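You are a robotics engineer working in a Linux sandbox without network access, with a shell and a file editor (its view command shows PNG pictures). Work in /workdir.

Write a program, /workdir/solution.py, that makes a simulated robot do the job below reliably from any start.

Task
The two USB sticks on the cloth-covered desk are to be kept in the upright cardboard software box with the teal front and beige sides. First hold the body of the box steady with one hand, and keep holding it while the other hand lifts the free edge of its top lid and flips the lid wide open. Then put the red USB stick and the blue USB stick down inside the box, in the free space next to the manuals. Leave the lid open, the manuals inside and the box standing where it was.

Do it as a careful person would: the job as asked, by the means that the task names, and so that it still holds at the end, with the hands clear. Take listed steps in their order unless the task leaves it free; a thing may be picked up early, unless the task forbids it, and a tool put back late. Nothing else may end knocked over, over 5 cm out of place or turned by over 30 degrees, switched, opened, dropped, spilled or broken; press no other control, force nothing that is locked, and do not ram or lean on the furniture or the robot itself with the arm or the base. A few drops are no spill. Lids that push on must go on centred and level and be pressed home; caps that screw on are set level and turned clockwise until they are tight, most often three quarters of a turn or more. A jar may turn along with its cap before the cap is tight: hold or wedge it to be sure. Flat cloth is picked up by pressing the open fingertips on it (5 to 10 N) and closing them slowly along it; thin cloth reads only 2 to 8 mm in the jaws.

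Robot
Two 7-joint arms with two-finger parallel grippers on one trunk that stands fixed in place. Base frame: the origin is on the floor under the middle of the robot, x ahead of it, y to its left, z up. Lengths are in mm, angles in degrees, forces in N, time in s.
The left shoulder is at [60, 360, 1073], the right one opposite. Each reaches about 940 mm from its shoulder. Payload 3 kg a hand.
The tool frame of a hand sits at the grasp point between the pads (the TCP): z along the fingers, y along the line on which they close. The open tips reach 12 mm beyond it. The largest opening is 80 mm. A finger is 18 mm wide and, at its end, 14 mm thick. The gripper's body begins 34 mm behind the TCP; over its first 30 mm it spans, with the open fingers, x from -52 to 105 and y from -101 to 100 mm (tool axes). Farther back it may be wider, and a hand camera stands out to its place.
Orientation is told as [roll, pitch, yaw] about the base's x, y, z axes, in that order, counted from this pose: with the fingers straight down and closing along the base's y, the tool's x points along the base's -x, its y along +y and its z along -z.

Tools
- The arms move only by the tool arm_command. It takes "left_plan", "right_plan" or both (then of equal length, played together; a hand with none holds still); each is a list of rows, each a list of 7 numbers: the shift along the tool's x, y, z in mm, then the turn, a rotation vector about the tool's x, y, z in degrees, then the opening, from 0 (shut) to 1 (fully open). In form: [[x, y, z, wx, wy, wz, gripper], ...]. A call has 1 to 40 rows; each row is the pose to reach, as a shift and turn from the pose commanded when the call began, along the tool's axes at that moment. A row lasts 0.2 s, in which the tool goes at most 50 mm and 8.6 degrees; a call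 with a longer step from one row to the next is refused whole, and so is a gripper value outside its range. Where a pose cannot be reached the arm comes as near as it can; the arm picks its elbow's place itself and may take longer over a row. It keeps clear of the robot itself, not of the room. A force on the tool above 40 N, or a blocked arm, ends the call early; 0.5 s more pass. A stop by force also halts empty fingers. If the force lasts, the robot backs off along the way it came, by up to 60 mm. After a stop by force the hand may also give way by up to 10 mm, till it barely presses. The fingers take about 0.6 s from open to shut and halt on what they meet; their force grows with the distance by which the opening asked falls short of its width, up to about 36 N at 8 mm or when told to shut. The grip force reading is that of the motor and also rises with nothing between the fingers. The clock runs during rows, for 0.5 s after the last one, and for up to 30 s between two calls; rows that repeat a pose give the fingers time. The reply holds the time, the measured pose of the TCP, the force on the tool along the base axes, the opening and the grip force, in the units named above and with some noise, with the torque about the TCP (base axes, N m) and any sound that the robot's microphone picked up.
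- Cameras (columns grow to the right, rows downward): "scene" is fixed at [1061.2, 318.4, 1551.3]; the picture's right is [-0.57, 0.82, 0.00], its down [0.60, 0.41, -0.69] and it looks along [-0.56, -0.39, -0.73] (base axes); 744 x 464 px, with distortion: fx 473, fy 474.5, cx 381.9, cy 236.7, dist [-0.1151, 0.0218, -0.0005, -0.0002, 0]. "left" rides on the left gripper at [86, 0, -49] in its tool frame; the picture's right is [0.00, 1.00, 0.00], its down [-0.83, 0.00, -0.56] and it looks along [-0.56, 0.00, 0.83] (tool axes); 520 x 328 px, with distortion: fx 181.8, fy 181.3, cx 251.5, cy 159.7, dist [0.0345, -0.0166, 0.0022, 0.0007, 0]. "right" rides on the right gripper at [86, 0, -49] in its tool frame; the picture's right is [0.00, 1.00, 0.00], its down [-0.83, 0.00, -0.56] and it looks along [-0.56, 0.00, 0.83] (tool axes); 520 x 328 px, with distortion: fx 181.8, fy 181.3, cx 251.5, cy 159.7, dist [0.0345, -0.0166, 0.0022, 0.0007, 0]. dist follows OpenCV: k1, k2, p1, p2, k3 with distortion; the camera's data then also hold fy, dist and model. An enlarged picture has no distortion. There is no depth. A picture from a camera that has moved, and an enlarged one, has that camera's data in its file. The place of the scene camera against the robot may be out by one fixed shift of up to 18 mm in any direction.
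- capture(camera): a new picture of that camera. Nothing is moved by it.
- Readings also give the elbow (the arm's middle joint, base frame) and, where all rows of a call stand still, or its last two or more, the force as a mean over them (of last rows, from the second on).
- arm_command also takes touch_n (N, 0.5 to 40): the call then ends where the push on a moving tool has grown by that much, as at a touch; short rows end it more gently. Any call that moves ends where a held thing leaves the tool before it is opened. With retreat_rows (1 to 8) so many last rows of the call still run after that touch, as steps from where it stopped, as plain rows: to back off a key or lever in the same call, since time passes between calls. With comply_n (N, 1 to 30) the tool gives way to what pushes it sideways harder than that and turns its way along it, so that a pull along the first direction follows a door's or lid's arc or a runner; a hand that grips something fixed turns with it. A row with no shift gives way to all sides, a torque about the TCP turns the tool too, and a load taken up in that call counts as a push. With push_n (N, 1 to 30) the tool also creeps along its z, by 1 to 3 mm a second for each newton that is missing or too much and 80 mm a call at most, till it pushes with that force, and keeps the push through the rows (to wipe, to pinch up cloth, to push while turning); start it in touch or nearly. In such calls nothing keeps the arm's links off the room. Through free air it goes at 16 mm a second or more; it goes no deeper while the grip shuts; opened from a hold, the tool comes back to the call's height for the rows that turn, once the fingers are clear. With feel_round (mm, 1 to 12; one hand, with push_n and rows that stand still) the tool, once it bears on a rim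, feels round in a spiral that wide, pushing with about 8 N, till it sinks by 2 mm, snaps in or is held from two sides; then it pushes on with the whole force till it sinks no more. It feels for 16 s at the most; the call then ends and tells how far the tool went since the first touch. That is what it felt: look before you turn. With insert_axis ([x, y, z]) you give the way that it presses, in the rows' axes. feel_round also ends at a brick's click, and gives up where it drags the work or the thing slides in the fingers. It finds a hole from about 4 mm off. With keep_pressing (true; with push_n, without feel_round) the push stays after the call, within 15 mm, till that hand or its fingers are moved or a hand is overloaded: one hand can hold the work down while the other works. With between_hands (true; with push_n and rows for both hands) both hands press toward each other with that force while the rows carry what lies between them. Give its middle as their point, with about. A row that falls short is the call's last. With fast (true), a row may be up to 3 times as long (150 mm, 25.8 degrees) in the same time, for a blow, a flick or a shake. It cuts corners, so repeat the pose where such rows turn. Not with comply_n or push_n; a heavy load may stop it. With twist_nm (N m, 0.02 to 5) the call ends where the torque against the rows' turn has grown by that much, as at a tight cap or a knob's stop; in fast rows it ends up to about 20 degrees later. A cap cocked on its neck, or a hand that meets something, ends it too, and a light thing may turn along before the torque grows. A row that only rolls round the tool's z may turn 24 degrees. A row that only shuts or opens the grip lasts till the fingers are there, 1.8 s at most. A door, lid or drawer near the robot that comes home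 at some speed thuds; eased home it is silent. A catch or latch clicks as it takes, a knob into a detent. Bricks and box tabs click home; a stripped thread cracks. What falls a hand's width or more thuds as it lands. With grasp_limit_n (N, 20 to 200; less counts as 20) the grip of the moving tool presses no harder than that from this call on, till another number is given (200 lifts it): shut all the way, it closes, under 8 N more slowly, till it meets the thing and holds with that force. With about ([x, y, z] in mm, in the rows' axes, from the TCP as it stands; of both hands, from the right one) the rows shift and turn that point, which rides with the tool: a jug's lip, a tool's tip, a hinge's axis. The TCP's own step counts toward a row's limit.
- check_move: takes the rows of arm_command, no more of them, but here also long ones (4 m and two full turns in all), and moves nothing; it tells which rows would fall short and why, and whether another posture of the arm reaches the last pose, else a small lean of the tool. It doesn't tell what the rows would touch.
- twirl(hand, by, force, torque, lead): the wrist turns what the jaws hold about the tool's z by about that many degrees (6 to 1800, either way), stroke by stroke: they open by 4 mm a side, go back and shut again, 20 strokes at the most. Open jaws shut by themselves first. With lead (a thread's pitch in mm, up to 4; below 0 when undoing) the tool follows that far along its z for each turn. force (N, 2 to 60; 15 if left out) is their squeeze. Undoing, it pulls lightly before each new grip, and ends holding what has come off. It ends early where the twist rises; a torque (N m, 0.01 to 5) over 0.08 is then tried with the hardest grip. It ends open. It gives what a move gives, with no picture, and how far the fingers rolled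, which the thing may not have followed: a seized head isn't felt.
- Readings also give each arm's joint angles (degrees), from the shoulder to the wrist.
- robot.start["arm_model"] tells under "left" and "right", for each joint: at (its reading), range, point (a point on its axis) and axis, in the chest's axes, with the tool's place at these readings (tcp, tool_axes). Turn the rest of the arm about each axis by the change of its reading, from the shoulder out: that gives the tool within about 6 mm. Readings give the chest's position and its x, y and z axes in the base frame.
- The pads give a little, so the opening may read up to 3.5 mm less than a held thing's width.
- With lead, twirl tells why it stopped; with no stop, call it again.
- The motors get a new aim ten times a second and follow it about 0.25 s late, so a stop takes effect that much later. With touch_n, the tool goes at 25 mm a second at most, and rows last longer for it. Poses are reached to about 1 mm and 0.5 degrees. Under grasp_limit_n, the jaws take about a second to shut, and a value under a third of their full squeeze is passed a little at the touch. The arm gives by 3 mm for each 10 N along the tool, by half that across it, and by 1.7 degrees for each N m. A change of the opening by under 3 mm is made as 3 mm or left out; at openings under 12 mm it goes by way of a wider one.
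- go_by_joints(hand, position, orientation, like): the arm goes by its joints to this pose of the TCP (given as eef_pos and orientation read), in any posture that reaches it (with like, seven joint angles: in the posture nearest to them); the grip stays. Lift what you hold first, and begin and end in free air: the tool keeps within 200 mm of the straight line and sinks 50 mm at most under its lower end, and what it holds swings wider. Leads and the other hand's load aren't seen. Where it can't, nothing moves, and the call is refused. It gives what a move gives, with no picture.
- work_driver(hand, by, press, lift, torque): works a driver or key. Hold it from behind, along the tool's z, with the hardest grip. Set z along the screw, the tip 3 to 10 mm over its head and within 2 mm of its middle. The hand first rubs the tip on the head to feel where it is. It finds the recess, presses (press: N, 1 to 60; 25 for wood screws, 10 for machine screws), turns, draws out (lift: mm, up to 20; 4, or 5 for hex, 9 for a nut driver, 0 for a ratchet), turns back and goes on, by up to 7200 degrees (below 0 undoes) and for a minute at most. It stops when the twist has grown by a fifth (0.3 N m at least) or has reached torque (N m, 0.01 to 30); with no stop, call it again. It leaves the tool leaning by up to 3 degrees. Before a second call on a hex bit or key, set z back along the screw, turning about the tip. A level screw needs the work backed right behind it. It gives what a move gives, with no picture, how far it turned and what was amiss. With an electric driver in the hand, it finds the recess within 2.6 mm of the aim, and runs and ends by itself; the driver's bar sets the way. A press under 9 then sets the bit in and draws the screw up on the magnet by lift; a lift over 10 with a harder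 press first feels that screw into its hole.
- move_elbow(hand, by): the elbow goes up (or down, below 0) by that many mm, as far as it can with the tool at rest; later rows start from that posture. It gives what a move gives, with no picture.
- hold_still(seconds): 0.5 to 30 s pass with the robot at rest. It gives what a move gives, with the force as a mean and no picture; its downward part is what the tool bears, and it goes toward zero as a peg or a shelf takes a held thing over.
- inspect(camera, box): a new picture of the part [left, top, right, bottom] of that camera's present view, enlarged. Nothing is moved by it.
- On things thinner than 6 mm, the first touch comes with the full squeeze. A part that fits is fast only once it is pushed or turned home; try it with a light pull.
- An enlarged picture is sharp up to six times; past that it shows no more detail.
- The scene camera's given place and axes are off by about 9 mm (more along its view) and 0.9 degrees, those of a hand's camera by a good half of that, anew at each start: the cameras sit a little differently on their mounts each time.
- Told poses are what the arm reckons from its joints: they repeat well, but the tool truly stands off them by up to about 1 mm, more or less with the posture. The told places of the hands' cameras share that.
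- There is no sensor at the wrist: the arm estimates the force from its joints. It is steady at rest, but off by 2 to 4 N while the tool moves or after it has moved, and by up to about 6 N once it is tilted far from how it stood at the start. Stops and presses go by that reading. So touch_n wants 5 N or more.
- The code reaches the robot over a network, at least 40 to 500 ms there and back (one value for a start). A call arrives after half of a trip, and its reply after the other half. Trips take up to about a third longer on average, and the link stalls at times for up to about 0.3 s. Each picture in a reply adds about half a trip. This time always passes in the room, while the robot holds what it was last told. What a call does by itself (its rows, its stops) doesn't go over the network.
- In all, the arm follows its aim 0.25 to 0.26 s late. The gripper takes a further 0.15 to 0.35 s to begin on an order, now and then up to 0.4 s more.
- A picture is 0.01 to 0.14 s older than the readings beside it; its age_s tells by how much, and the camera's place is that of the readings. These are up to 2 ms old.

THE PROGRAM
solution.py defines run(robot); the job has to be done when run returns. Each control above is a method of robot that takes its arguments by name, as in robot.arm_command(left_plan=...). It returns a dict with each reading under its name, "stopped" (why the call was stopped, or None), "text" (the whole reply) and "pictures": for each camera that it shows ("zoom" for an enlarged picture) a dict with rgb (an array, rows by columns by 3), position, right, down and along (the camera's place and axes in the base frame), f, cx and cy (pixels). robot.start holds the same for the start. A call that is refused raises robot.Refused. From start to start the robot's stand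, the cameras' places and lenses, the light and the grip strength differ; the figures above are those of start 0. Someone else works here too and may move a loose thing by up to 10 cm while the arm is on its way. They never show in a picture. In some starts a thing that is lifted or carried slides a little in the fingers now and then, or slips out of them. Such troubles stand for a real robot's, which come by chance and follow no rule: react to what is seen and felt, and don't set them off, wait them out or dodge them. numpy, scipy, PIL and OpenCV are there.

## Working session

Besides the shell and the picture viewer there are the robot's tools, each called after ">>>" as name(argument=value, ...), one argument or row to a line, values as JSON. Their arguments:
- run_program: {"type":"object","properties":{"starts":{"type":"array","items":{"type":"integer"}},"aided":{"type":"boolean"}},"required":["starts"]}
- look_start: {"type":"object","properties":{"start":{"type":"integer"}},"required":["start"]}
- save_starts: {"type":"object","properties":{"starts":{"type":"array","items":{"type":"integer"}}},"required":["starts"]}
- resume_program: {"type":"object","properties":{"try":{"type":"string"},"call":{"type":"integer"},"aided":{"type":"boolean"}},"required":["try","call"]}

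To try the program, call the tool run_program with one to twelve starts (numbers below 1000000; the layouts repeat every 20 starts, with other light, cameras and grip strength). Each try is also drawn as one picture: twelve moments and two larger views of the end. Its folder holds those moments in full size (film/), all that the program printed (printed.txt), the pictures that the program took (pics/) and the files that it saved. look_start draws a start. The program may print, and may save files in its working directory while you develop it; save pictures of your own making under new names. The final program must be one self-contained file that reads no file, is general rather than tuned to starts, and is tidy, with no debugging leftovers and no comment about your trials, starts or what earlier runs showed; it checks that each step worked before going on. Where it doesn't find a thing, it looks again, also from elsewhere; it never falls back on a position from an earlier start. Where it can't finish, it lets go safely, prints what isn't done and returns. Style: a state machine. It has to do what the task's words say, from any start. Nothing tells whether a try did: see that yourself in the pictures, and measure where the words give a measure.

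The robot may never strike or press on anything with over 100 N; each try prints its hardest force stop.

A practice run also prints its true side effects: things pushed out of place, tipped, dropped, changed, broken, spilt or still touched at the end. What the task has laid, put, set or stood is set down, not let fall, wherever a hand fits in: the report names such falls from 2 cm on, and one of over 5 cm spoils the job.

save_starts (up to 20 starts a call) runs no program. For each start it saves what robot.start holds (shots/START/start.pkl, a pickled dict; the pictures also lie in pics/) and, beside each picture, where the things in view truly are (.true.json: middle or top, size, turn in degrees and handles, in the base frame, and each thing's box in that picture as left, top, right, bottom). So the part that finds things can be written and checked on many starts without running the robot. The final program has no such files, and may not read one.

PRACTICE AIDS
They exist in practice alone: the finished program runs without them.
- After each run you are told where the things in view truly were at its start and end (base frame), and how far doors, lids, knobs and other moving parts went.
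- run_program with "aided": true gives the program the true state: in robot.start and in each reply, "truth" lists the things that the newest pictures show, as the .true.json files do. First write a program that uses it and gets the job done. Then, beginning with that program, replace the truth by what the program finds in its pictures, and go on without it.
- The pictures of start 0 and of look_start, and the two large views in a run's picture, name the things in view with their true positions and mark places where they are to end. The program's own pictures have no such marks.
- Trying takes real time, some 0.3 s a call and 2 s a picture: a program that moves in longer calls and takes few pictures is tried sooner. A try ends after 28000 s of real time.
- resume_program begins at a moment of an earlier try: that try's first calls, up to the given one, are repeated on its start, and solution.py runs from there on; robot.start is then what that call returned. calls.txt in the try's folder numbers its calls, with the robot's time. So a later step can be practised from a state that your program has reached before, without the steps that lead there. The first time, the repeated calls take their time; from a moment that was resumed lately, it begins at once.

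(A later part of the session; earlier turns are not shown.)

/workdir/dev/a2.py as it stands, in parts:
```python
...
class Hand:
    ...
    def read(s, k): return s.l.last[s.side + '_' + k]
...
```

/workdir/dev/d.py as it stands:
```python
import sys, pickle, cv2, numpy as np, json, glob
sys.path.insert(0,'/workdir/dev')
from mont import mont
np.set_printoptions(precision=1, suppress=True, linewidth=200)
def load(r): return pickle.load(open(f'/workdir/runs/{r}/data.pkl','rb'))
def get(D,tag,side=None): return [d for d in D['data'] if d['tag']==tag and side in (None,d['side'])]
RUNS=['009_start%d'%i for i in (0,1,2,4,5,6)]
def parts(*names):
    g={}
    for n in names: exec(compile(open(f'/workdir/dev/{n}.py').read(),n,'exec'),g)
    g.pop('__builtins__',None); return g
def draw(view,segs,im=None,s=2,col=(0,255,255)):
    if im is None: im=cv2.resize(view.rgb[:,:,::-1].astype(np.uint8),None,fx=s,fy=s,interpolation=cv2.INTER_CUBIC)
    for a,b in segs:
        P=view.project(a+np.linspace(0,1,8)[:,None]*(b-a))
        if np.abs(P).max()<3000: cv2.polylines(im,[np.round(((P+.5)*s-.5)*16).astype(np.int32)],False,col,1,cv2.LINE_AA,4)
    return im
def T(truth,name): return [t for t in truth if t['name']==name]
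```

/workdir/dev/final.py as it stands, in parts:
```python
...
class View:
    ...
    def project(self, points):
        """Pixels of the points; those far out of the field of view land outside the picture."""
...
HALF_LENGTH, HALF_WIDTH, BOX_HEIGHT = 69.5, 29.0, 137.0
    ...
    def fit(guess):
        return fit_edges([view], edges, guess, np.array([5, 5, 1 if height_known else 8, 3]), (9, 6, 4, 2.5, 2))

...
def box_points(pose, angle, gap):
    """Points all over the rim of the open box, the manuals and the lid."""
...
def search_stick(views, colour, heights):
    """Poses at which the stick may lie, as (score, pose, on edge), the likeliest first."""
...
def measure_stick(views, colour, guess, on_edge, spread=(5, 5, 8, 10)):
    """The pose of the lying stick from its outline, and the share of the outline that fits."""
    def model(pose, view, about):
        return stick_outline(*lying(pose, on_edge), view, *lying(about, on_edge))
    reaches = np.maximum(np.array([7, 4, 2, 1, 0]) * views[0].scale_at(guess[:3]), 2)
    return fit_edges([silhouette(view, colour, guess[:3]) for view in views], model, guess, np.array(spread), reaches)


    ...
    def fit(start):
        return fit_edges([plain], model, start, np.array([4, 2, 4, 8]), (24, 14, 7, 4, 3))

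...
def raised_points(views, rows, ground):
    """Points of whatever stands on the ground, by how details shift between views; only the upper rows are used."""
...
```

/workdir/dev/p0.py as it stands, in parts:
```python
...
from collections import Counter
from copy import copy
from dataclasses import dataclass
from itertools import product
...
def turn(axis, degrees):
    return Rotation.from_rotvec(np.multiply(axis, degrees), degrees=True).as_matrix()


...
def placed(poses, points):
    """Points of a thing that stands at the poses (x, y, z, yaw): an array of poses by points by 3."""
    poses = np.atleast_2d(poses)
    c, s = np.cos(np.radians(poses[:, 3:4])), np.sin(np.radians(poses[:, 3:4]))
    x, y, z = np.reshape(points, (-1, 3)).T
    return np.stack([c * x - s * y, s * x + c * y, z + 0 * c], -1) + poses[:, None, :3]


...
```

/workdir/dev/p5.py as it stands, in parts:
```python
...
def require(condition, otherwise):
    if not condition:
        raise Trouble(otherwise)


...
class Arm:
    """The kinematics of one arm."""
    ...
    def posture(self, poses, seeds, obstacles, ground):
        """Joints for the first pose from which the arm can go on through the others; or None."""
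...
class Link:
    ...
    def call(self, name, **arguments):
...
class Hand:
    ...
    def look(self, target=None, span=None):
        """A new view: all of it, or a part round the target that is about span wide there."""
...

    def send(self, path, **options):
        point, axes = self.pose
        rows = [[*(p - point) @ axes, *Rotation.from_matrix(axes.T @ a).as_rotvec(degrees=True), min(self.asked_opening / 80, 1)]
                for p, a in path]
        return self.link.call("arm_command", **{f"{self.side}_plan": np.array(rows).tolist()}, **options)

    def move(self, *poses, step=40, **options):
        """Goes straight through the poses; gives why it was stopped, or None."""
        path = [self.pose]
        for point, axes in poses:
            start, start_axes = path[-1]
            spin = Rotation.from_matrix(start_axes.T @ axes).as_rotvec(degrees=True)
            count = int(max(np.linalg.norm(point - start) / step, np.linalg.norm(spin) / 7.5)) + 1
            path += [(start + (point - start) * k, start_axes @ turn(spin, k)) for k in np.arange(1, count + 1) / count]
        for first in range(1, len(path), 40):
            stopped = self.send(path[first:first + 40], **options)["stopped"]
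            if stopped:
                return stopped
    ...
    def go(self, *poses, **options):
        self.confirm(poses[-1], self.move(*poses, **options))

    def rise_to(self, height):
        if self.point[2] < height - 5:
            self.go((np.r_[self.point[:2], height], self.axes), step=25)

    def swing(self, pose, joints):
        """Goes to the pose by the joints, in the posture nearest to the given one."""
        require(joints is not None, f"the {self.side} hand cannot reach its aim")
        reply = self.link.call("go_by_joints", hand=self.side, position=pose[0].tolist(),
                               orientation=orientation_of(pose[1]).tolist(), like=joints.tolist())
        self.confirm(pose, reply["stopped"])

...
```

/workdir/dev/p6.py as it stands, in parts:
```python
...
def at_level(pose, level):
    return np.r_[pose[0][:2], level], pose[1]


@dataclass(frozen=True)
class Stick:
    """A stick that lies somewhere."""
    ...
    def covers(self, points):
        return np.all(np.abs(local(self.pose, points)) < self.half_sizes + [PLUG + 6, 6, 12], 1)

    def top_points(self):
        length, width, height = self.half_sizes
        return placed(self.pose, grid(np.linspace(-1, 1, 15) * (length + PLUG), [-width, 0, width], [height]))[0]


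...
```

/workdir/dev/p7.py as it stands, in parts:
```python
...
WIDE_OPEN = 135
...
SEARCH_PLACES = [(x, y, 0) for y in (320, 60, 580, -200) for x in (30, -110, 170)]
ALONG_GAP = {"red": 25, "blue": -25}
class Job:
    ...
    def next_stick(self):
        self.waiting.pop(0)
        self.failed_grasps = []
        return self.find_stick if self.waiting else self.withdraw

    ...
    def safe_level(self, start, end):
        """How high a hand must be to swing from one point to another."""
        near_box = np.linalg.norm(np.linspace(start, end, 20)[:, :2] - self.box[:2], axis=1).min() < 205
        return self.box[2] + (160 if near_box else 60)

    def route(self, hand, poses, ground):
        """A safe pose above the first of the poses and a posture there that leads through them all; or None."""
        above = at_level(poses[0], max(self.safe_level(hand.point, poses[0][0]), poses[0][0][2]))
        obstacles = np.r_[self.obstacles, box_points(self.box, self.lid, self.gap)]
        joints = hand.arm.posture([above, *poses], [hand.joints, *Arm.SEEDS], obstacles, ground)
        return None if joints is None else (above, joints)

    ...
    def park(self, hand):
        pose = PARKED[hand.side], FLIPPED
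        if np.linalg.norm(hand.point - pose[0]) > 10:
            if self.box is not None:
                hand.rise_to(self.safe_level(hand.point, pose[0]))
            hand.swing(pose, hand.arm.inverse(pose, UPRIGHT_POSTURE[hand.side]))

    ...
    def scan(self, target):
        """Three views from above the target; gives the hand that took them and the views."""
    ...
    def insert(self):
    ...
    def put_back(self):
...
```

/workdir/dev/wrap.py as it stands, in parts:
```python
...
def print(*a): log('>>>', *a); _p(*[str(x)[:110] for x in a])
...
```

```bash
cd /workdir/dev; cat p7.py; cat wrap.py
```

```text
# ---------------------------------------------------------------- the job

TRIES = 6                                # of each state, for each stick
WIDE_OPEN = 135
SIDEWAYS = leaning(90)
PARKED = {"left": np.array([520.0, 560.0, 1200.0]), "right": np.array([520.0, -560.0, 1200.0])}
UPRIGHT_POSTURE = {"left": (15, 10, 5, 95, 0, 80, -150), "right": (5, 18, 6, 92, -2, 70, -168)}
HOLDING_POSTURE = (72, 66, -27, 69, -95, 53, -39)

# Places in the box's axes.
HOLD = np.array([20 - HALF_LENGTH, 0, -75])
BEFORE_HOLD = HOLD + [-80, 0, 20]
ASIDE = np.array([-150, 200, 60])
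OVERHEAD = np.array([-5, -18, 170])
HINGE = np.array([-5, -HALF_WIDTH, 0])
SEARCH_PLACES = [(x, y, 0) for y in (320, 60, 580, -200) for x in (30, -110, 170)]
ALONG_GAP = {"red": 25, "blue": -25}


class Job:
    """The state machine. Each state does one step, checks it and gives the next state, or raises Trouble."""

    def __init__(self, robot):
        self.link = Link(robot)
        self.left, self.right = Hand(self.link, "left"), Hand(self.link, "right")
        self.box, self.lid, self.gap, self.floor = None, 0.0, None, None
        self.at_box = False              # the left hand is at the box, or on its way there
        self.waiting, self.stowed = ["red", "blue"], []
        self.last_seen, self.failed_grasps = {}, []
        self.stick, self.obstacles = None, np.empty((0, 3))
        self.carrier, self.grasp, self.held, self.insertion = self.left, None, None, None
        self.heard_fall = False

    @property
    def colour(self):
        return self.waiting[0] if self.waiting else None

    @property
    def carrying(self):
        return self.grasp is not None and self.carrier.asked_opening == 0 and self.carrier.opening > 6

    def run(self):
        after_trouble = {self.hold_box: self.find_box, self.pick: self.find_stick, self.carry: self.regain,
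                         self.insert: self.regain}
        state, tries = self.calibrate, Counter()
        while state:
            tries[state, self.colour] += 1
            try:
                state = state() if tries[state, self.colour] <= TRIES else self.give_up(state)
            except Trouble as trouble:
                print(f"{state.__name__}: {trouble}")
                state = after_trouble.get(state, state)
        undone = ["open the lid"] * (self.lid < WIDE_OPEN) + [f"put the {c} stick in" for c in ALONG_GAP if c not in self.stowed]
        print("Not done: " + ", ".join(undone) if undone else "Done: the lid is open and both sticks are in the box.")

    def give_up(self, state):
        print(f"{state.__name__}: given up")
        if state == self.withdraw:
            return None
        if self.gap is None or state == self.put_back:
            return self.withdraw
        return self.put_back if self.carrying else self.next_stick()

    def next_stick(self):
        self.waiting.pop(0)
        self.failed_grasps = []
        return self.find_stick if self.waiting else self.withdraw

    # ------------------------------------------------------------ moving about

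    def by_box(self, offset, axes=FLIPPED):
        return placed(self.box, offset)[0, 0], turn(Z, self.box[3]) @ axes

    def safe_level(self, start, end):
        """How high a hand must be to swing from one point to another."""
        near_box = np.linalg.norm(np.linspace(start, end, 20)[:, :2] - self.box[:2], axis=1).min() < 205
        return self.box[2] + (160 if near_box else 60)

    def route(self, hand, poses, ground):
        """A safe pose above the first of the poses and a posture there that leads through them all; or None."""
        above = at_level(poses[0], max(self.safe_level(hand.point, poses[0][0]), poses[0][0][2]))
        obstacles = np.r_[self.obstacles, box_points(self.box, self.lid, self.gap)]
        joints = hand.arm.posture([above, *poses], [hand.joints, *Arm.SEEDS], obstacles, ground)
        return None if joints is None else (above, joints)

    def travel(self, hand, route):
        require(route, f"the {hand.side} hand cannot reach its aim")
        self.park(self.right if hand is self.left else self.left)
        hand.rise_to(self.safe_level(hand.point, route[0][0]))
        hand.swing(*route)

    def park(self, hand):
        pose = PARKED[hand.side], FLIPPED
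        if np.linalg.norm(hand.point - pose[0]) > 10:
            if self.box is not None:
                hand.rise_to(self.safe_level(hand.point, pose[0]))
            hand.swing(pose, hand.arm.inverse(pose, UPRIGHT_POSTURE[hand.side]))

    def leave_box(self):
        if self.at_box:
            self.left.grip(80)
            back = turn(Z, self.box[3]) @ X * (local(self.box, self.left.point)[0] - BEFORE_HOLD[0])
            self.left.go((self.left.point - back, self.left.axes), self.by_box(ASIDE, SIDEWAYS))
            self.at_box = False

    def look_down(self, edges):
        """Measures the box from above with the right hand's camera, from elsewhere if need be; gives the view."""
        self.right.rise_to(self.box[2] + 60)
        for shift, span in (((0, 0, 0), 340), ((30, 0, 50), 560), ((10, 50, 30), 560)):
            self.right.go(self.by_box(OVERHEAD + shift))
            view = self.right.look(self.by_box([0, -20, 0])[0], span)
            box = measure_box(view, self.box, edges)
            if box is not None:
                self.box = box
                return view
        raise Trouble("the box is not seen from above")

    # ------------------------------------------------------------ states: the box

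    def calibrate(self):
        for hand in (self.left, self.right):
            if not hand.calibrate(self.link.robot.start["pictures"][hand.side]):
                hand.grip(80)
                hand.calibrate(self.link.capture(hand.side))
        return self.find_box

    def find_box(self):
        self.leave_box()
        views = [View(self.link.capture("scene")), self.left.look(), self.right.look()]
        for place in (None, (560, -120, 1220), (560, -400, 1220), (700, -300, 1220), (500, -250, 1150)):
            self.park(self.right)
            if place:
                self.right.go((np.array(place), leaning(20)))
                views = [views[0], *views[-2:], self.right.look()]
            rough, score = search_box(views)
            if score > 2.2:
                self.right.go((rough[:3] + [15, -18, 200], FLIPPED))
                box = measure_box(self.right.look(rough[:3], 420), rough, height_known=False)
                if box is not None:
                    self.box = box
                    return self.hold_box
        raise Trouble("the box is not found")

    def hold_box(self):
        aside = self.by_box(ASIDE, SIDEWAYS)
        self.park(self.right)
        self.left.swing(aside, self.left.arm.inverse(aside, HOLDING_POSTURE))
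        self.at_box = True
        self.left.go(self.by_box(BEFORE_HOLD, SIDEWAYS), step=30)
        for short in (45, 0):
            self.look_down(shut_box_edges)
            self.left.go(self.by_box(HOLD - short * X, SIDEWAYS), step=10, touch_n=8)
        self.look_down(shut_box_edges)
        require(np.linalg.norm(local(self.box, self.left.point) - HOLD) < 7, "the box has moved")
        self.left.grip(0, grasp_limit_n=20)
        require(self.holding_box(), "the fingers did not close on the box")
        return self.open_lid

    def holding_box(self):
        return abs(self.left.opening - 2 * HALF_WIDTH) < 5

    def open_lid(self):
        """One pad pushes against the lid's free edge, rolls it up by friction and then sweeps it over."""
        view = self.look_down(shut_box_edges if self.lid < 20 else open_box_edges)
        angle = lid_angle(view, self.box)
        require(angle is not None, "the lid is not made out")
        self.lid = angle
        if angle >= WIDE_OPEN:
            return self.let_go
        require(self.holding_box(), "the box is no longer held")
        axes = turn(X, 5) @ FLIPPED

        def pad_at(angle, radius, out=0.0, depth=4):
            return self.by_box(HINGE + turn(X, angle) @ Y * radius + out * Y - axes @ [0, -40, depth], axes)

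        start = pad_at(max(angle, 0), 2 * HALF_WIDTH, out=7 if angle < 40 else 15)
        self.right.go(raised(start, 30))
        self.right.go(start, step=5, touch_n=8)
        if angle < 40:
            require(self.right.move(pad_at(max(angle, 0), 2 * HALF_WIDTH, out=-6), step=1, touch_n=5), "the lid's edge is not felt")
            radius = np.linalg.norm((local(self.box, self.right.point) + axes @ [0, -40, 4] - HINGE)[1:])
            self.lid = 40
            self.right.go(*[pad_at(a, radius) for a in np.linspace(max(angle, 0), 40, 11)[1:]], step=2)
        self.right.go(*[pad_at(a, 48, depth=12) for a in np.linspace(max(angle, 50), 162, 15)], step=8)
        return self.open_lid

    def let_go(self):
        self.leave_box()
        view = self.look_down(open_box_edges)
        gap = find_gap(view, self.box)
        require(gap is not None, "no free space is seen beside the manuals")
        self.gap = gap
        self.floor = self.look_into_gap()
        return self.find_stick

    def look_into_gap(self):
        return gap_floor(self.right.look(self.by_box([0, self.gap, -BOX_HEIGHT])[0], 260), self.box, self.gap)

    # ------------------------------------------------------------ states: the sticks

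    def scan(self, target):
        """Three views from above the target; gives the hand that took them and the views."""
        hand = self.left if local(self.box, target)[1] > -60 else self.right
        outward = unit((target - hand.arm.pivots[0]) * [1, 1, 0])
        axes, aside = leaning(25, np.degrees(np.arctan2(outward[1], outward[0]))), np.cross(Z, outward)
        for back in range(55, 260, 40):
            middle = np.r_[target[:2], self.box[2] + 60] - back * outward
            poses = [(middle + shift, axes) for shift in (50 * aside, -50 * outward, -50 * aside)]
            route = self.route(hand, poses, self.box[2] - BOX_HEIGHT)
            if route:
                break
        self.travel(hand, route)
        views = []
        for pose in poses:
            hand.go(pose)
            views.append(hand.look())
        return hand, views

    def recognise(self, hand, views, colour):
        """The stick of that colour in the views, confirmed by a closer look; or None."""
        heights = self.box[2] + np.arange(-BOX_HEIGHT - 130, 15, 6)
        tested = []
        for score, guess, _ in search_stick(views, colour, heights):
            if score < 0.3 or len(tested) == 3:
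                break
            if all(np.linalg.norm(guess[:2] - place) > 20 for place in tested):
                tested.append(guess[:2])
                close = [hand.look(guess[:3], 150), *views]
                fits = [(*measure_stick(close, colour, guess, on_edge), on_edge) for on_edge in (False, True)]
                pose, share, on_edge = max(fits, key=lambda fit: fit[1])
                if share > 0.7:
                    return Stick(np.r_[pose[:3], (pose[3] + 90) % 180 - 90], on_edge)
        return None

    def find_stick(self):
        """Looks where the stick was last seen, then all over the desk; notes what stands round it."""
        self.obstacles = np.empty((0, 3))
        places = [self.last_seen[self.colour]] if self.colour in self.last_seen else []
        for place in places + list(placed(self.box, SEARCH_PLACES)[0]):
            hand, views = self.scan(place)
            sticks = {colour: self.recognise(hand, views, colour) for colour in self.waiting}
            self.last_seen.update({colour: stick.pose[:3] for colour, stick in sticks.items() if stick})
            stick = sticks.pop(self.colour)
            if stick and np.linalg.norm((stick.pose[:3] - place)[:2]) > 40:
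                return self.find_stick
            if stick:
                points = raised_points(views, int(hand.camera.project([11, 0, 13])[1]), stick.ground)
                self.obstacles = np.vstack([points[~stick.covers(points)]] + [other.top_points() for other in sticks.values() if other])
                self.stick = stick
                return self.pick
        print(f"The {self.colour} stick is not found.")
        return self.next_stick()

    def plan_grasp(self):
        stick = self.stick
        obstacles = np.r_[self.obstacles, box_points(self.box, self.lid, self.gap)]
        obstacles = obstacles[np.linalg.norm(obstacles[:, :2] - stick.pose[:2], axis=1) < 260]
        unreachable = set()
        for grasp, margin in grasps(stick, "left" if local(self.box, stick.pose[:3])[1] > -40 else "right", self.failed_grasps):
            hand, pose = getattr(self, grasp.side), grasp.pose(stick)
            if grasp not in unreachable and headroom(obstacles, pose, grasp.opening(stick), margin) > 0:
                route = self.route(hand, [pose], stick.ground)
                if route and self.plan_insertion(hand, grasp, grasp.held(stick)):
                    return grasp, route
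                unreachable.add(grasp)
        raise Trouble(f"no grasp reaches the {self.colour} stick")

    def pick(self):
        grasp, route = self.plan_grasp()
        hand = self.carrier = getattr(self, grasp.side)
        self.travel(hand, route)
        self.grasp, hand.asked_opening = grasp, grasp.opening(self.stick)
        self.failed_grasps.append(grasp)
        planned = self.stick.pose
        for height in (70, 25):
            hand.go(raised(grasp.pose(self.stick), height), touch_n=10)
            view = hand.look(self.stick.pose[:3], 130)
            pose, share = measure_stick([view], self.colour, self.stick.pose, self.stick.on_edge, spread=(5, 5, 2, 10))
            if share < 0.7 or np.linalg.norm(pose[:2] - planned[:2]) > 7 or abs(pose[3] - planned[3]) > 10:
                self.failed_grasps = []
                raise Trouble(f"the {self.colour} stick is no longer where it was")
            self.stick = Stick(pose, self.stick.on_edge)
        pose = grasp.pose(self.stick)
        hand.go(raised(pose, 12), step=5, touch_n=8)
        touched = hand.move(raised(pose, -8), step=1, touch_n=6)
        require(touched and hand.point[2] < pose[0][2] + 6, "the fingertips did not come down beside the stick")
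        hand.grip(0, grasp_limit_n=200)
        if abs(hand.opening - grasp.width(self.stick)) > 3.5:
            hand.grip(grasp.opening(self.stick))
            raise Trouble("the fingers did not close on the stick")
        self.failed_grasps.pop()
        self.held = grasp.held(self.stick)
        return self.carry

    def look_at_held(self):
        hand = self.carrier
        require(self.carrying, "the stick has slipped out")
        held = measure_held(hand.look(hand.point + hand.axes @ self.held[0], 130), self.colour, hand.pose, self.held)
        require(held, "the stick is not made out between the fingers")
        self.held = held

    def insertion_poses(self, insertion, grasp, held):
        """Far from the box, where its side is seen, where the stick meets the rim, and where it is let go."""
        entry = insertion.pose(self.box, self.gap, held)
        depth = insertion_depth(box_points(self.box, self.lid, self.gap), entry, self.openings(grasp))
        back = -unit(entry[1][:, 2] * [1, 1, 0])
        far, near = (at_level((entry[0] + back * distance, entry[1]), max(self.box[2] + 60, entry[0][2] + 35)) for distance in (235, 140))
        return far, near, entry, raised(entry, -depth)

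    def openings(self, grasp):
        return grasp.width(self.stick), grasp.opening(self.stick)

    def plan_insertion(self, hand, grasp, held):
        obstacles = box_points(self.box, self.lid, self.gap)
        for insertion in insertions(self.box, self.gap, held, obstacles, self.openings(grasp), ALONG_GAP[self.colour])[:6]:
            route = self.route(hand, self.insertion_poses(insertion, grasp, held), self.box[2] - BOX_HEIGHT)
            if route:
                return insertion, route
        return None

    def carry(self):
        self.carrier.rise_to(self.box[2] + 60)
        self.look_at_held()
        plan = self.plan_insertion(self.carrier, self.grasp, self.held)
        if not plan:
            print(f"The {self.colour} stick sits badly in the fingers.")
            self.failed_grasps.append(self.grasp)
            return self.put_back
        self.insertion, route = plan
        self.travel(self.carrier, route)
        return self.insert

    def insert(self):
        hand = self.carrier

        def poses():
            return self.insertion_poses(self.insertion, self.grasp, self.held)

        hand.go(poses()[1], step=30)
        box = measure_box(hand.look(self.by_box([0, 0, -40])[0], 330), self.box, open_box_edges)
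        if box is not None:
            self.box = box
        elif hand is self.left:
            hand.go(poses()[0])
            self.look_down(open_box_edges)
            self.park(self.right)
        hand.go(poses()[1], at_level(poses()[2], poses()[1][0][2]), step=25)
        self.look_at_held()
        _, _, entry, inside = poses()
        require(inside[0][2] < entry[0][2] + 4, "the stick has turned in the fingers")
        hand.go(raised(entry, 30), raised(entry, 18), step=5, touch_n=8)
        hand.go(inside, step=2, touch_n=6)
        self.heard_fall = "thud" in hand.grip(self.grasp.opening(self.stick)).get("heard", "")
        return self.check_stick

    def regain(self):
        """After trouble with a stick in hand: tries again if it is still there, else looks for it."""
        self.carrier.rise_to(self.box[2] + 60)
        if self.carrying:
            return self.carry
        self.heard_fall = False
        self.last_seen[self.colour] = self.carrier.point
        return self.check_stick if np.linalg.norm(self.carrier.point[:2] - self.box[:2]) < 120 else self.find_stick

    def put_back(self):
        hand, pose = self.carrier, self.grasp.pose(self.stick)
        if self.carrying:
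            self.travel(hand, self.route(hand, [pose], self.stick.ground))
            if not hand.move(raised(pose, 45), touch_n=8):
                hand.move(raised(pose, -5), step=1.5, touch_n=6)
            hand.grip(self.grasp.opening(self.stick))
        return self.find_stick

    def check_stick(self):
        hand = self.carrier
        hand.rise_to(self.box[2] + 65)
        hand.go(self.insertion_poses(self.insertion, self.grasp, self.held)[0])
        if hand is self.right:
            self.park(hand)
        view = self.look_down(open_box_edges)
        on_top = [found for found in search_stick([view], self.colour, self.box[2] + np.arange(-4, 9, 4)) if found[0] > 0.4]
        floor, before = self.look_into_gap(), self.floor
        self.floor = floor
        print("CHECK", self.heard_fall, floor_change(before, floor), [f[0] for f in on_top])
        if not on_top and (self.heard_fall or floor_change(before, floor) > 3):
            self.stowed.append(self.colour)
            return self.next_stick()
        print(f"The {self.colour} stick is not in the gap.")
        self.last_seen[self.colour] = self.box[:3]
        return self.find_stick

    def withdraw(self):
        if self.box is not None:
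            self.right.rise_to(self.box[2] + 120)
            self.leave_box()
            self.left.rise_to(self.box[2] + 60)
        self.park(self.right)
        return None


def run(robot):
    Job(robot).run()


# ---- development wrapper
import pickle, time as _t, sys as _s
np.set_printoptions(precision=1, suppress=True, linewidth=250)
_LOG = open('log.txt', 'w'); _DATA = []; _p = print; _JOB = [None]; _KNOWN = {}
def log(*a): _p(*a, file=_LOG, flush=True)
def print(*a): log('>>>', *a); _p(*[str(x)[:110] for x in a])
def _state():
    f = _s._getframe(); names = []
    while f:
        if isinstance(f.f_locals.get('self'), Job): names.append(f.f_code.co_name)
        f = f.f_back
    return '.'.join(names[-2::-1])
_call = Link.call
def _logged(self, name, **a):
    j = _JOB[0]; st = _state()
    rep = _call(self, name, **a); r = self.readings
    if name in ('capture', 'inspect'):
        pic = list(rep['pictures'].values())[0]
        _DATA.append(dict(tag=st, colour=j.colour, side=a['camera'], cam=pic, truth=rep.get('truth'), box=j.box, stick=None if j.stick is None else j.stick.pose, read={k: v for k, v in r.items() if k not in ('pictures', 'truth', 'arm_model', 'text')}))
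        log(f'  [{len(_DATA) - 1}] {st} {name} {a["camera"]}')
        for t in rep.get('truth') or []:
            if t['name'] in ('usb stick', 'software box'):
                key = (t['name'], *[round(v / 4) for v in t['centre']])
                if not any(k[0] == t['name'] and np.abs(np.subtract(v, t['centre'])).max() < 3 for k, v in _KNOWN.items()):
                    _KNOWN[key] = t['centre']; log('        TRUE', t['name'], t['centre'], t['yaw'], t['tilt'])
    else:
        s = a.get('hand') or ('left' if 'left_plan' in a else 'right')
        log(f't={r["time_s"]:.1f} {st} {name[:2]} {s[0]}', np.array(r[s + '_eef_pos']), np.round(r[s + '_orientation']).astype(int), 'F', np.round(r[s + '_contact_force']).astype(int), 'o', r[s + '_opening'], 'q', np.round(r[s + '_joint angles']).astype(int), 'STOP ' + rep['stopped'][:90] if rep['stopped'] else '', rep.get('heard', ''))
    return rep
Link.call = _logged
def _spy(name, show):
    f = globals()[name]
    def g(*a, **k):
        t = _t.process_time(); out = f(*a, **k); log('      ', name, show(out), '%.1fs' % (_t.process_time() - t)); return out
    globals()[name] = g
for _n in ('search_box', 'measure_box', 'lid_angle', 'find_gap', 'measure_stick', 'floor_change'): _spy(_n, lambda o: str(o).replace('array', '').replace('np.float', 'f'))
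_spy('search_stick', lambda o: [(round(float(s), 2), p.round().astype(int).tolist(), e) for s, p, e in o[:6:2]])
_spy('measure_held', lambda o: o and (o[0], np.degrees(np.arctan2(o[1][2, 0], o[1][0, 0])).round(1)))
_spy('raised_points', len)
_pg = Job.plan_grasp
def plan_grasp(self):
    _DATA.append(dict(tag='obstacles', points=self.obstacles, stick=self.stick.pose, on_edge=self.stick.on_edge, box=self.box))
    t = _t.process_time(); out = _pg(self); log('       PLAN', out[0], out[1][1], '%.1fs' % (_t.process_time() - t)); return out
Job.plan_grasp = plan_grasp
def run(robot):
    _JOB[0] = j = Job(robot)
    try: j.run()
    finally:
        pickle.dump(dict(start=robot.start, data=_DATA, mount={h.side: h.camera.eye for h in (j.left, j.right)}), open('data.pkl', 'wb'))
        _p('t', j.link.readings['time_s'])
```

```bash
cd /workdir/dev; cat ob.py; cat t16.py | head -40; ls ../runs | tail -8; cat x1.py | head -40
```

```text
from d import *
exec(open('/workdir/dev/final.py').read())
def view(d,D):
    s=d['side']; return View(d['cam'],np.array(d['read'][s+'_eef_pos'])+matrix_of(d['read'][s+'_orientation'])@D['mount'][s])
def obs_image(D,i,half=170):
    d=D['data'][i]; v=view([e for e in D['data'][:i] if e['tag'].startswith('find_stick.scan')][-1],D)
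    ctr=d['stick'][:3]; ax=np.arange(-half,half,half/200); xy=grid(ax,ax)+ctr[:2]
    img=sample(v.rgb,v.project(np.c_[xy,np.full(len(xy),ctr[2]-5)])).reshape(400,400,3)
    im=np.clip(img*.8,0,255).astype(np.uint8)[::-1,::-1,::-1].copy()
    P=d['points']; P=P[np.argsort(P[:,2])]
    if len(P):
      col=cv2.applyColorMap(np.clip((P[:,2]-750)*255/100,0,255).astype(np.uint8)[:,None],cv2.COLORMAP_TURBO)[:,0]
      for p,k in zip(P,col): cv2.circle(im,(int(200-(p[1]-ctr[1])*200/half),int(200-(p[0]-ctr[0])*200/half)),1,k.tolist(),-1)
    cv2.putText(im,f"{i} {d['stick'].round()} {d['on_edge']}",(5,16),0,.5,(0,255,255)); return im
if __name__=='__main__':
    ims=[]
    for a in sys.argv[1:]:
        r,*k=a.split(':'); D=load(r); I=[i for i,d in enumerate(D['data']) if d['tag']=='obstacles']; print(r,len(I))
        ims+=[obs_image(D,i) for i in ([I[int(x)] for x in k] or I)]
    mont(ims,'/workdir/dev/m.png',4,400)
from d import *
import time
exec(open('/workdir/dev/final.py').read())
class Fake:
    class Refused(Exception): pass
def job(i=0,box=(700,-239,937,0)):
    r=Fake(); r.start=pickle.load(open(f'/workdir/shots/{i}/start.pkl','rb')); j=Job(r)
    j.box=np.array(box,float); j.lid=163; j.gap=-17.7; j.link.readings=dict(r.start)
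    j.link.readings.update({'left_eef_pos':[box[0]+60,box[1]+280,997],'left_joint angles':[12.4,43,21.5,79.3,-38.3,42.6,-129.6],'right_eef_pos':[520,-560,1200],'right_joint angles':[43.6,-22.4,-56.7,111.0,-18.7,82.3,-188.4]})
    b=j.box[:3]
    books=grid(np.arange(-87,108,6.5),np.arange(-96.5,135,6.6),[-137])+b
    m=grid(np.arange(-55,56,5),np.arange(-30,31,5)); h=1-(m[:,0]/58)**2-(m[:,1]/32)**2; mouse=np.c_[m,-187+36*np.sqrt(np.maximum(h,0))][h>.1]+b+[-23,294,0]
    keys=grid(np.arange(-20,150,8),np.arange(479,700,8),[-167])+b
    j.obstacles=np.vstack([books,mouse,keys]); return j
if __name__=='__main__':
  for box in ((700,-239,937,0),(650,-289,937,0)):
    j=job(0,box)
    for off in ((159,239,-182,0),(-81,419,-182,0)):
        j.stick=Stick(j.box+off,False); t=time.time(); g,(above,q)=j.plan_grasp(); print(g,above[0],q,'%.1f'%(time.time()-t))
        j.link.readings['left_joint angles']=q
        ins,(a2,q2)=j.plan_insertion(j.left,g,g.held(j.stick)); print('  ',ins,a2[0],q2,[p[0]-j.box[:3] for p in j.insertion_poses(ins,g,g.held(j.stick))])
        for x in np.linspace(0,1,7): p,A,_,_=j.left.arm.forward(q+x*(q2-q)); print('        ',p-j.box[:3],round(headroom(box_points(j.box,163,-17.7),(p,A),19,30)),end='')
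        print()
009_start4
009_start5
009_start6
010_start0
011_start0
011_start1
011_start3
012_start0
def run(robot):
    np.set_printoptions(precision=1, suppress=True, linewidth=250)
    import pickle
    robot.start['arm_model'] = pickle.load(open('/workdir/shots/0/start.pkl','rb'))['arm_model'] if 'arm_model' not in robot.start else robot.start['arm_model']
    link = Link(robot); h = Hand(link, 'left'); h.asked_opening = 0
    home, qh = h.pose, h.joints
    D = np.column_stack([[0, np.sin(np.radians(28)), -np.cos(np.radians(28))], X, [0, -np.cos(np.radians(28)), -np.sin(np.radians(28))]])
    far = np.array([726.4, -14.3, 1000.4])
    rows = [[*(far - h.point) @ h.axes, *Rotation.from_matrix(h.axes.T @ D).as_rotvec(degrees=True), 0]]
    print(robot.check_move(left_plan=np.array(rows).tolist())['text'][:400])
    for name, p, seed in (('same', far, (-10.6, 44.9, 41.3, 88.1, 47, 44.4, -106.1)), ('a2 posture', far, (9, 42, 22, 81, 56, 47, -103)), ('up30', far + 30 * Z, (9, 42, 22, 81, 56, 47, -103)), ('down60', far - 60 * Z, (9, 42, 22, 81, 56, 47, -103)), ('elbow', far, (25, 35, 0, 88, 65, 50, -115))):
        q = h.arm.inverse((p, D), seed, centring=0)
        zs = [h.arm.forward(h.joints + x * (q - h.joints))[0][2] for x in np.linspace(0, 1, 21)]
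        try:
            t = link.readings['time_s']; h.swing((p, D), q); print(name, 'ok', q, h.joints, 'sink', round(min(zs[0], zs[-1]) - min(zs)), link.readings['time_s'] - t)
            h.swing(home, qh)
        except Trouble as e: print(name, q, 'sink', round(min(zs[0], zs[-1]) - min(zs)), e, h.point)
    t = link.readings['time_s']; print(h.move((far, D)), h.point, angle_between(h.axes, D), h.joints, link.readings['time_s'] - t)
```

```bash
cd /workdir/dev; python - <<'EOF'
import re
def sub(f, a, b):
    s=open(f).read(); assert s.count(a)==1, (f, a, s.count(a)); open(f,'w').write(s.replace(a,b))

sub('p5.py', '''    def send(self, path, **options):
        point, axes = self.pose
        rows = [[*(p - point) @ axes, *Rotation.from_matrix(axes.T @ a).as_rotvec(degrees=True), min(self.asked_opening / 80, 1)]
                for p, a in path]
        return self.link.call("arm_command", **{f"{self.side}_plan": np.array(rows).tolist()}, **options)

    def move(self, *poses, step=40, **options):
        """Goes straight through the poses; gives why it was stopped, or None."""
        path = [self.pose]
        for point, axes in poses:
            start, start_axes = path[-1]
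            spin = Rotation.from_matrix(start_axes.T @ axes).as_rotvec(degrees=True)
            count = int(max(np.linalg.norm(point - start) / step, np.linalg.norm(spin) / 7.5)) + 1
            path += [(start + (point - start) * k, start_axes @ turn(spin, k)) for k in np.arange(1, count + 1) / count]
        for first in range(1, len(path), 40):
            stopped = self.send(path[first:first + 40], **options)["stopped"]
''', '''    def path(self, poses, step, swivel):
        """Poses on the straight way through the given ones, no farther apart than a step and a swivel."""
        path = [self.pose]
        for point, axes in poses:
            start, start_axes = path[-1]
            spin = Rotation.from_matrix(start_axes.T @ axes).as_rotvec(degrees=True)
            count = int(max(np.linalg.norm(point - start) / step, np.linalg.norm(spin) / swivel)) + 1
            path += [(start + (point - start) * k, start_axes @ turn(spin, k)) for k in np.arange(1, count + 1) / count]
        return path[1:]

    def send(self, path, command="arm_command", **options):
        point, axes = self.pose
        rows = [[*(p - point) @ axes, *Rotation.from_matrix(axes.T @ a).as_rotvec(degrees=True), min(self.asked_opening / 80, 1)]
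                for p, a in path]
        return self.link.call(command, **{f"{self.side}_plan": np.array(rows).tolist()}, **options)

    def reaches(self, poses):
        """Whether the arm can go straight through the poses without a change of posture."""
        return "every row is in reach" in self.send(self.path(poses, 400, 30), "check_move")["text"]

    def move(self, *poses, step=40, **options):
        """Goes straight through the poses; gives why it was stopped, or None."""
        path = self.path(poses, step, 7.5)
        for first in range(0, len(path), 40):
            stopped = self.send(path[first:first + 40], **options)["stopped"]
''')

sub('p7.py', '''        undone = ["open the lid"] * (self.lid < WIDE_OPEN) + [f"put the {c} stick in" for c in ALONG_GAP if c not in self.stowed]
        print("Not done: " + ", ".join(undone) if undone else "Done: the lid is open and both sticks are in the box.")
''', '''        undone = ["open the lid"] if self.lid < WIDE_OPEN else []
        undone += [f"put the {colour} stick in the box" for colour in ALONG_GAP if colour not in self.stowed]
        print("Not done: " + ", ".join(undone) if undone else "Done: the lid is open and both sticks are in the box.")
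''')
sub('p7.py', '''        if self.gap is None or state == self.put_back:
            return self.withdraw
        return self.put_back if self.carrying else self.next_stick()
''', '''        if self.gap is None:
            return self.withdraw
        with suppress(Trouble):
            self.put_back()
        return self.withdraw if self.carrying else self.next_stick()
''')
sub('p0.py', 'from copy import copy\n', 'from contextlib import suppress\nfrom copy import copy\n')
sub('p7.py', '''        """A safe pose above the first of the poses and a posture there that leads through them all; or None."""
        above = at_level(poses[0], max(self.safe_level(hand.point, poses[0][0]), poses[0][0][2]))
        obstacles = np.r_[self.obstacles, box_points(self.box, self.lid, self.gap)]
        joints = hand.arm.posture([above, *poses], [hand.joints, *Arm.SEEDS], obstacles, ground)
        return None if joints is None else (above, joints)

    def travel(self, hand, route):
        require(route, f"the {hand.side} hand cannot reach its aim")
        self.park(self.right if hand is self.left else self.left)
        hand.rise_to(self.safe_level(hand.point, route[0][0]))
        hand.swing(*route)
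''', '''        """The poses, led by a safe one above the first, and a posture there that reaches them all; or None."""
        poses = [at_level(poses[0], max(self.safe_level(hand.point, poses[0][0]), poses[0][0][2])), *poses]
        obstacles = np.r_[self.obstacles, box_points(self.box, self.lid, self.gap)]
        joints = hand.arm.posture(poses, [hand.joints, *Arm.SEEDS], obstacles, ground)
        return None if joints is None else (poses, joints)

    def travel(self, hand, route):
        """Goes to the beginning of a route: straight if the arm's posture allows, else drawn in and by the joints."""
        require(route, f"the {hand.side} hand cannot reach its aim")
        poses, joints = route
        self.park(self.right if hand is self.left else self.left)
        hand.rise_to(self.safe_level(hand.point, poses[0][0]))
        if hand.reaches(poses):
            hand.go(poses[0])
        else:
            if hand.point[0] > poses[0][0][0] + 30:
                hand.move((np.r_[poses[0][0][0], hand.point[1:]], hand.axes))
            hand.swing(poses[0], joints)
''')
sub('p7.py', '''        """Three views from above the target; gives the hand that took them and the views."""''', '''        """Three views from above the target; gives the hand that took them, its poses and the views."""''')
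sub('p7.py', '''        return hand, views

    def recognise''', '''        return hand, poses, views

    def recognise''')
s=open('p7.py').read()
a=s.index('    def recognise'); b=s.index('    def plan_grasp')
s=s[:a]+'''    def recognise(self, hand, views, colour):
        """The stick of that colour in the views, confirmed by a closer look; or None."""
        heights = self.box[2] + np.arange(-BOX_HEIGHT - 130, 15, 6)
        tested = []
        for score, guess, _ in search_stick(views, colour, heights):
            if score > 0.3 and len(tested) < 3 and all(np.linalg.norm(guess[:2] - place) > 20 for place in tested):
                tested.append(guess[:2])
                stick = fit_stick([hand.look(guess[:3], 150)], colour, guess)
                if stick:
                    return stick
        return None

    def find_stick(self):
        """Looks where the stick was last seen, then all over the desk; notes what stands round it."""
        self.obstacles = np.empty((0, 3))
        places = [self.last_seen[self.colour]] if self.colour in self.last_seen else []
        places += list(placed(self.box, SEARCH_PLACES)[0])
        for _ in range(len(places) + 4):
            if not places:
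                break
            hand, poses, views = self.scan(places[0])
            sticks = {colour: self.recognise(hand, views, colour) for colour in self.waiting}
            self.last_seen.update({colour: stick.pose[:3] for colour, stick in sticks.items() if stick})
            stick = sticks.pop(self.colour)
            if not stick:
                places.pop(0)
            elif np.linalg.norm((stick.pose[:3] - places[0])[:2]) > 40:
                places.insert(0, stick.pose[:3])
            else:
                close = [hand.look(stick.pose[:3], 150)]
                hand.go(poses[0])
                self.stick = fit_stick(close + [hand.look(stick.pose[:3], 150)], self.colour, stick.pose)
                require(self.stick, f"the {self.colour} stick did not stay where it was")
                points = raised_points(views, int(hand.camera.project([11, 0, 13])[1]), self.stick.ground)
                others = [other.top_points() for other in sticks.values() if other]
                self.obstacles = np.vstack([points[~self.stick.covers(points)], *others])
                return self.pick
        print(f"The {self.colour} stick is not found.")
        return self.next_stick()

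'''+s[b:]
open('p7.py','w').write(s)
sub('p6.py', '''@dataclass(frozen=True)
class Grasp:''', '''def fit_stick(views, colour, guess):
    """The stick near the guess, flat or on edge, whichever fits its outline better; None if neither does."""
    fits = [(*measure_stick(views, colour, guess, on_edge), on_edge) for on_edge in (False, True)]
    pose, share, on_edge = max(fits, key=lambda fit: fit[1])
    return Stick(np.r_[pose[:3], (pose[3] + 90) % 180 - 90], on_edge) if share > 0.7 else None


@dataclass(frozen=True)
class Grasp:''')
EOF
python ob.py 011_start0 011_start1:0:-1 011_start3:0:-1
```

```text
011_start0 11
011_start1 8
011_start3 10
```

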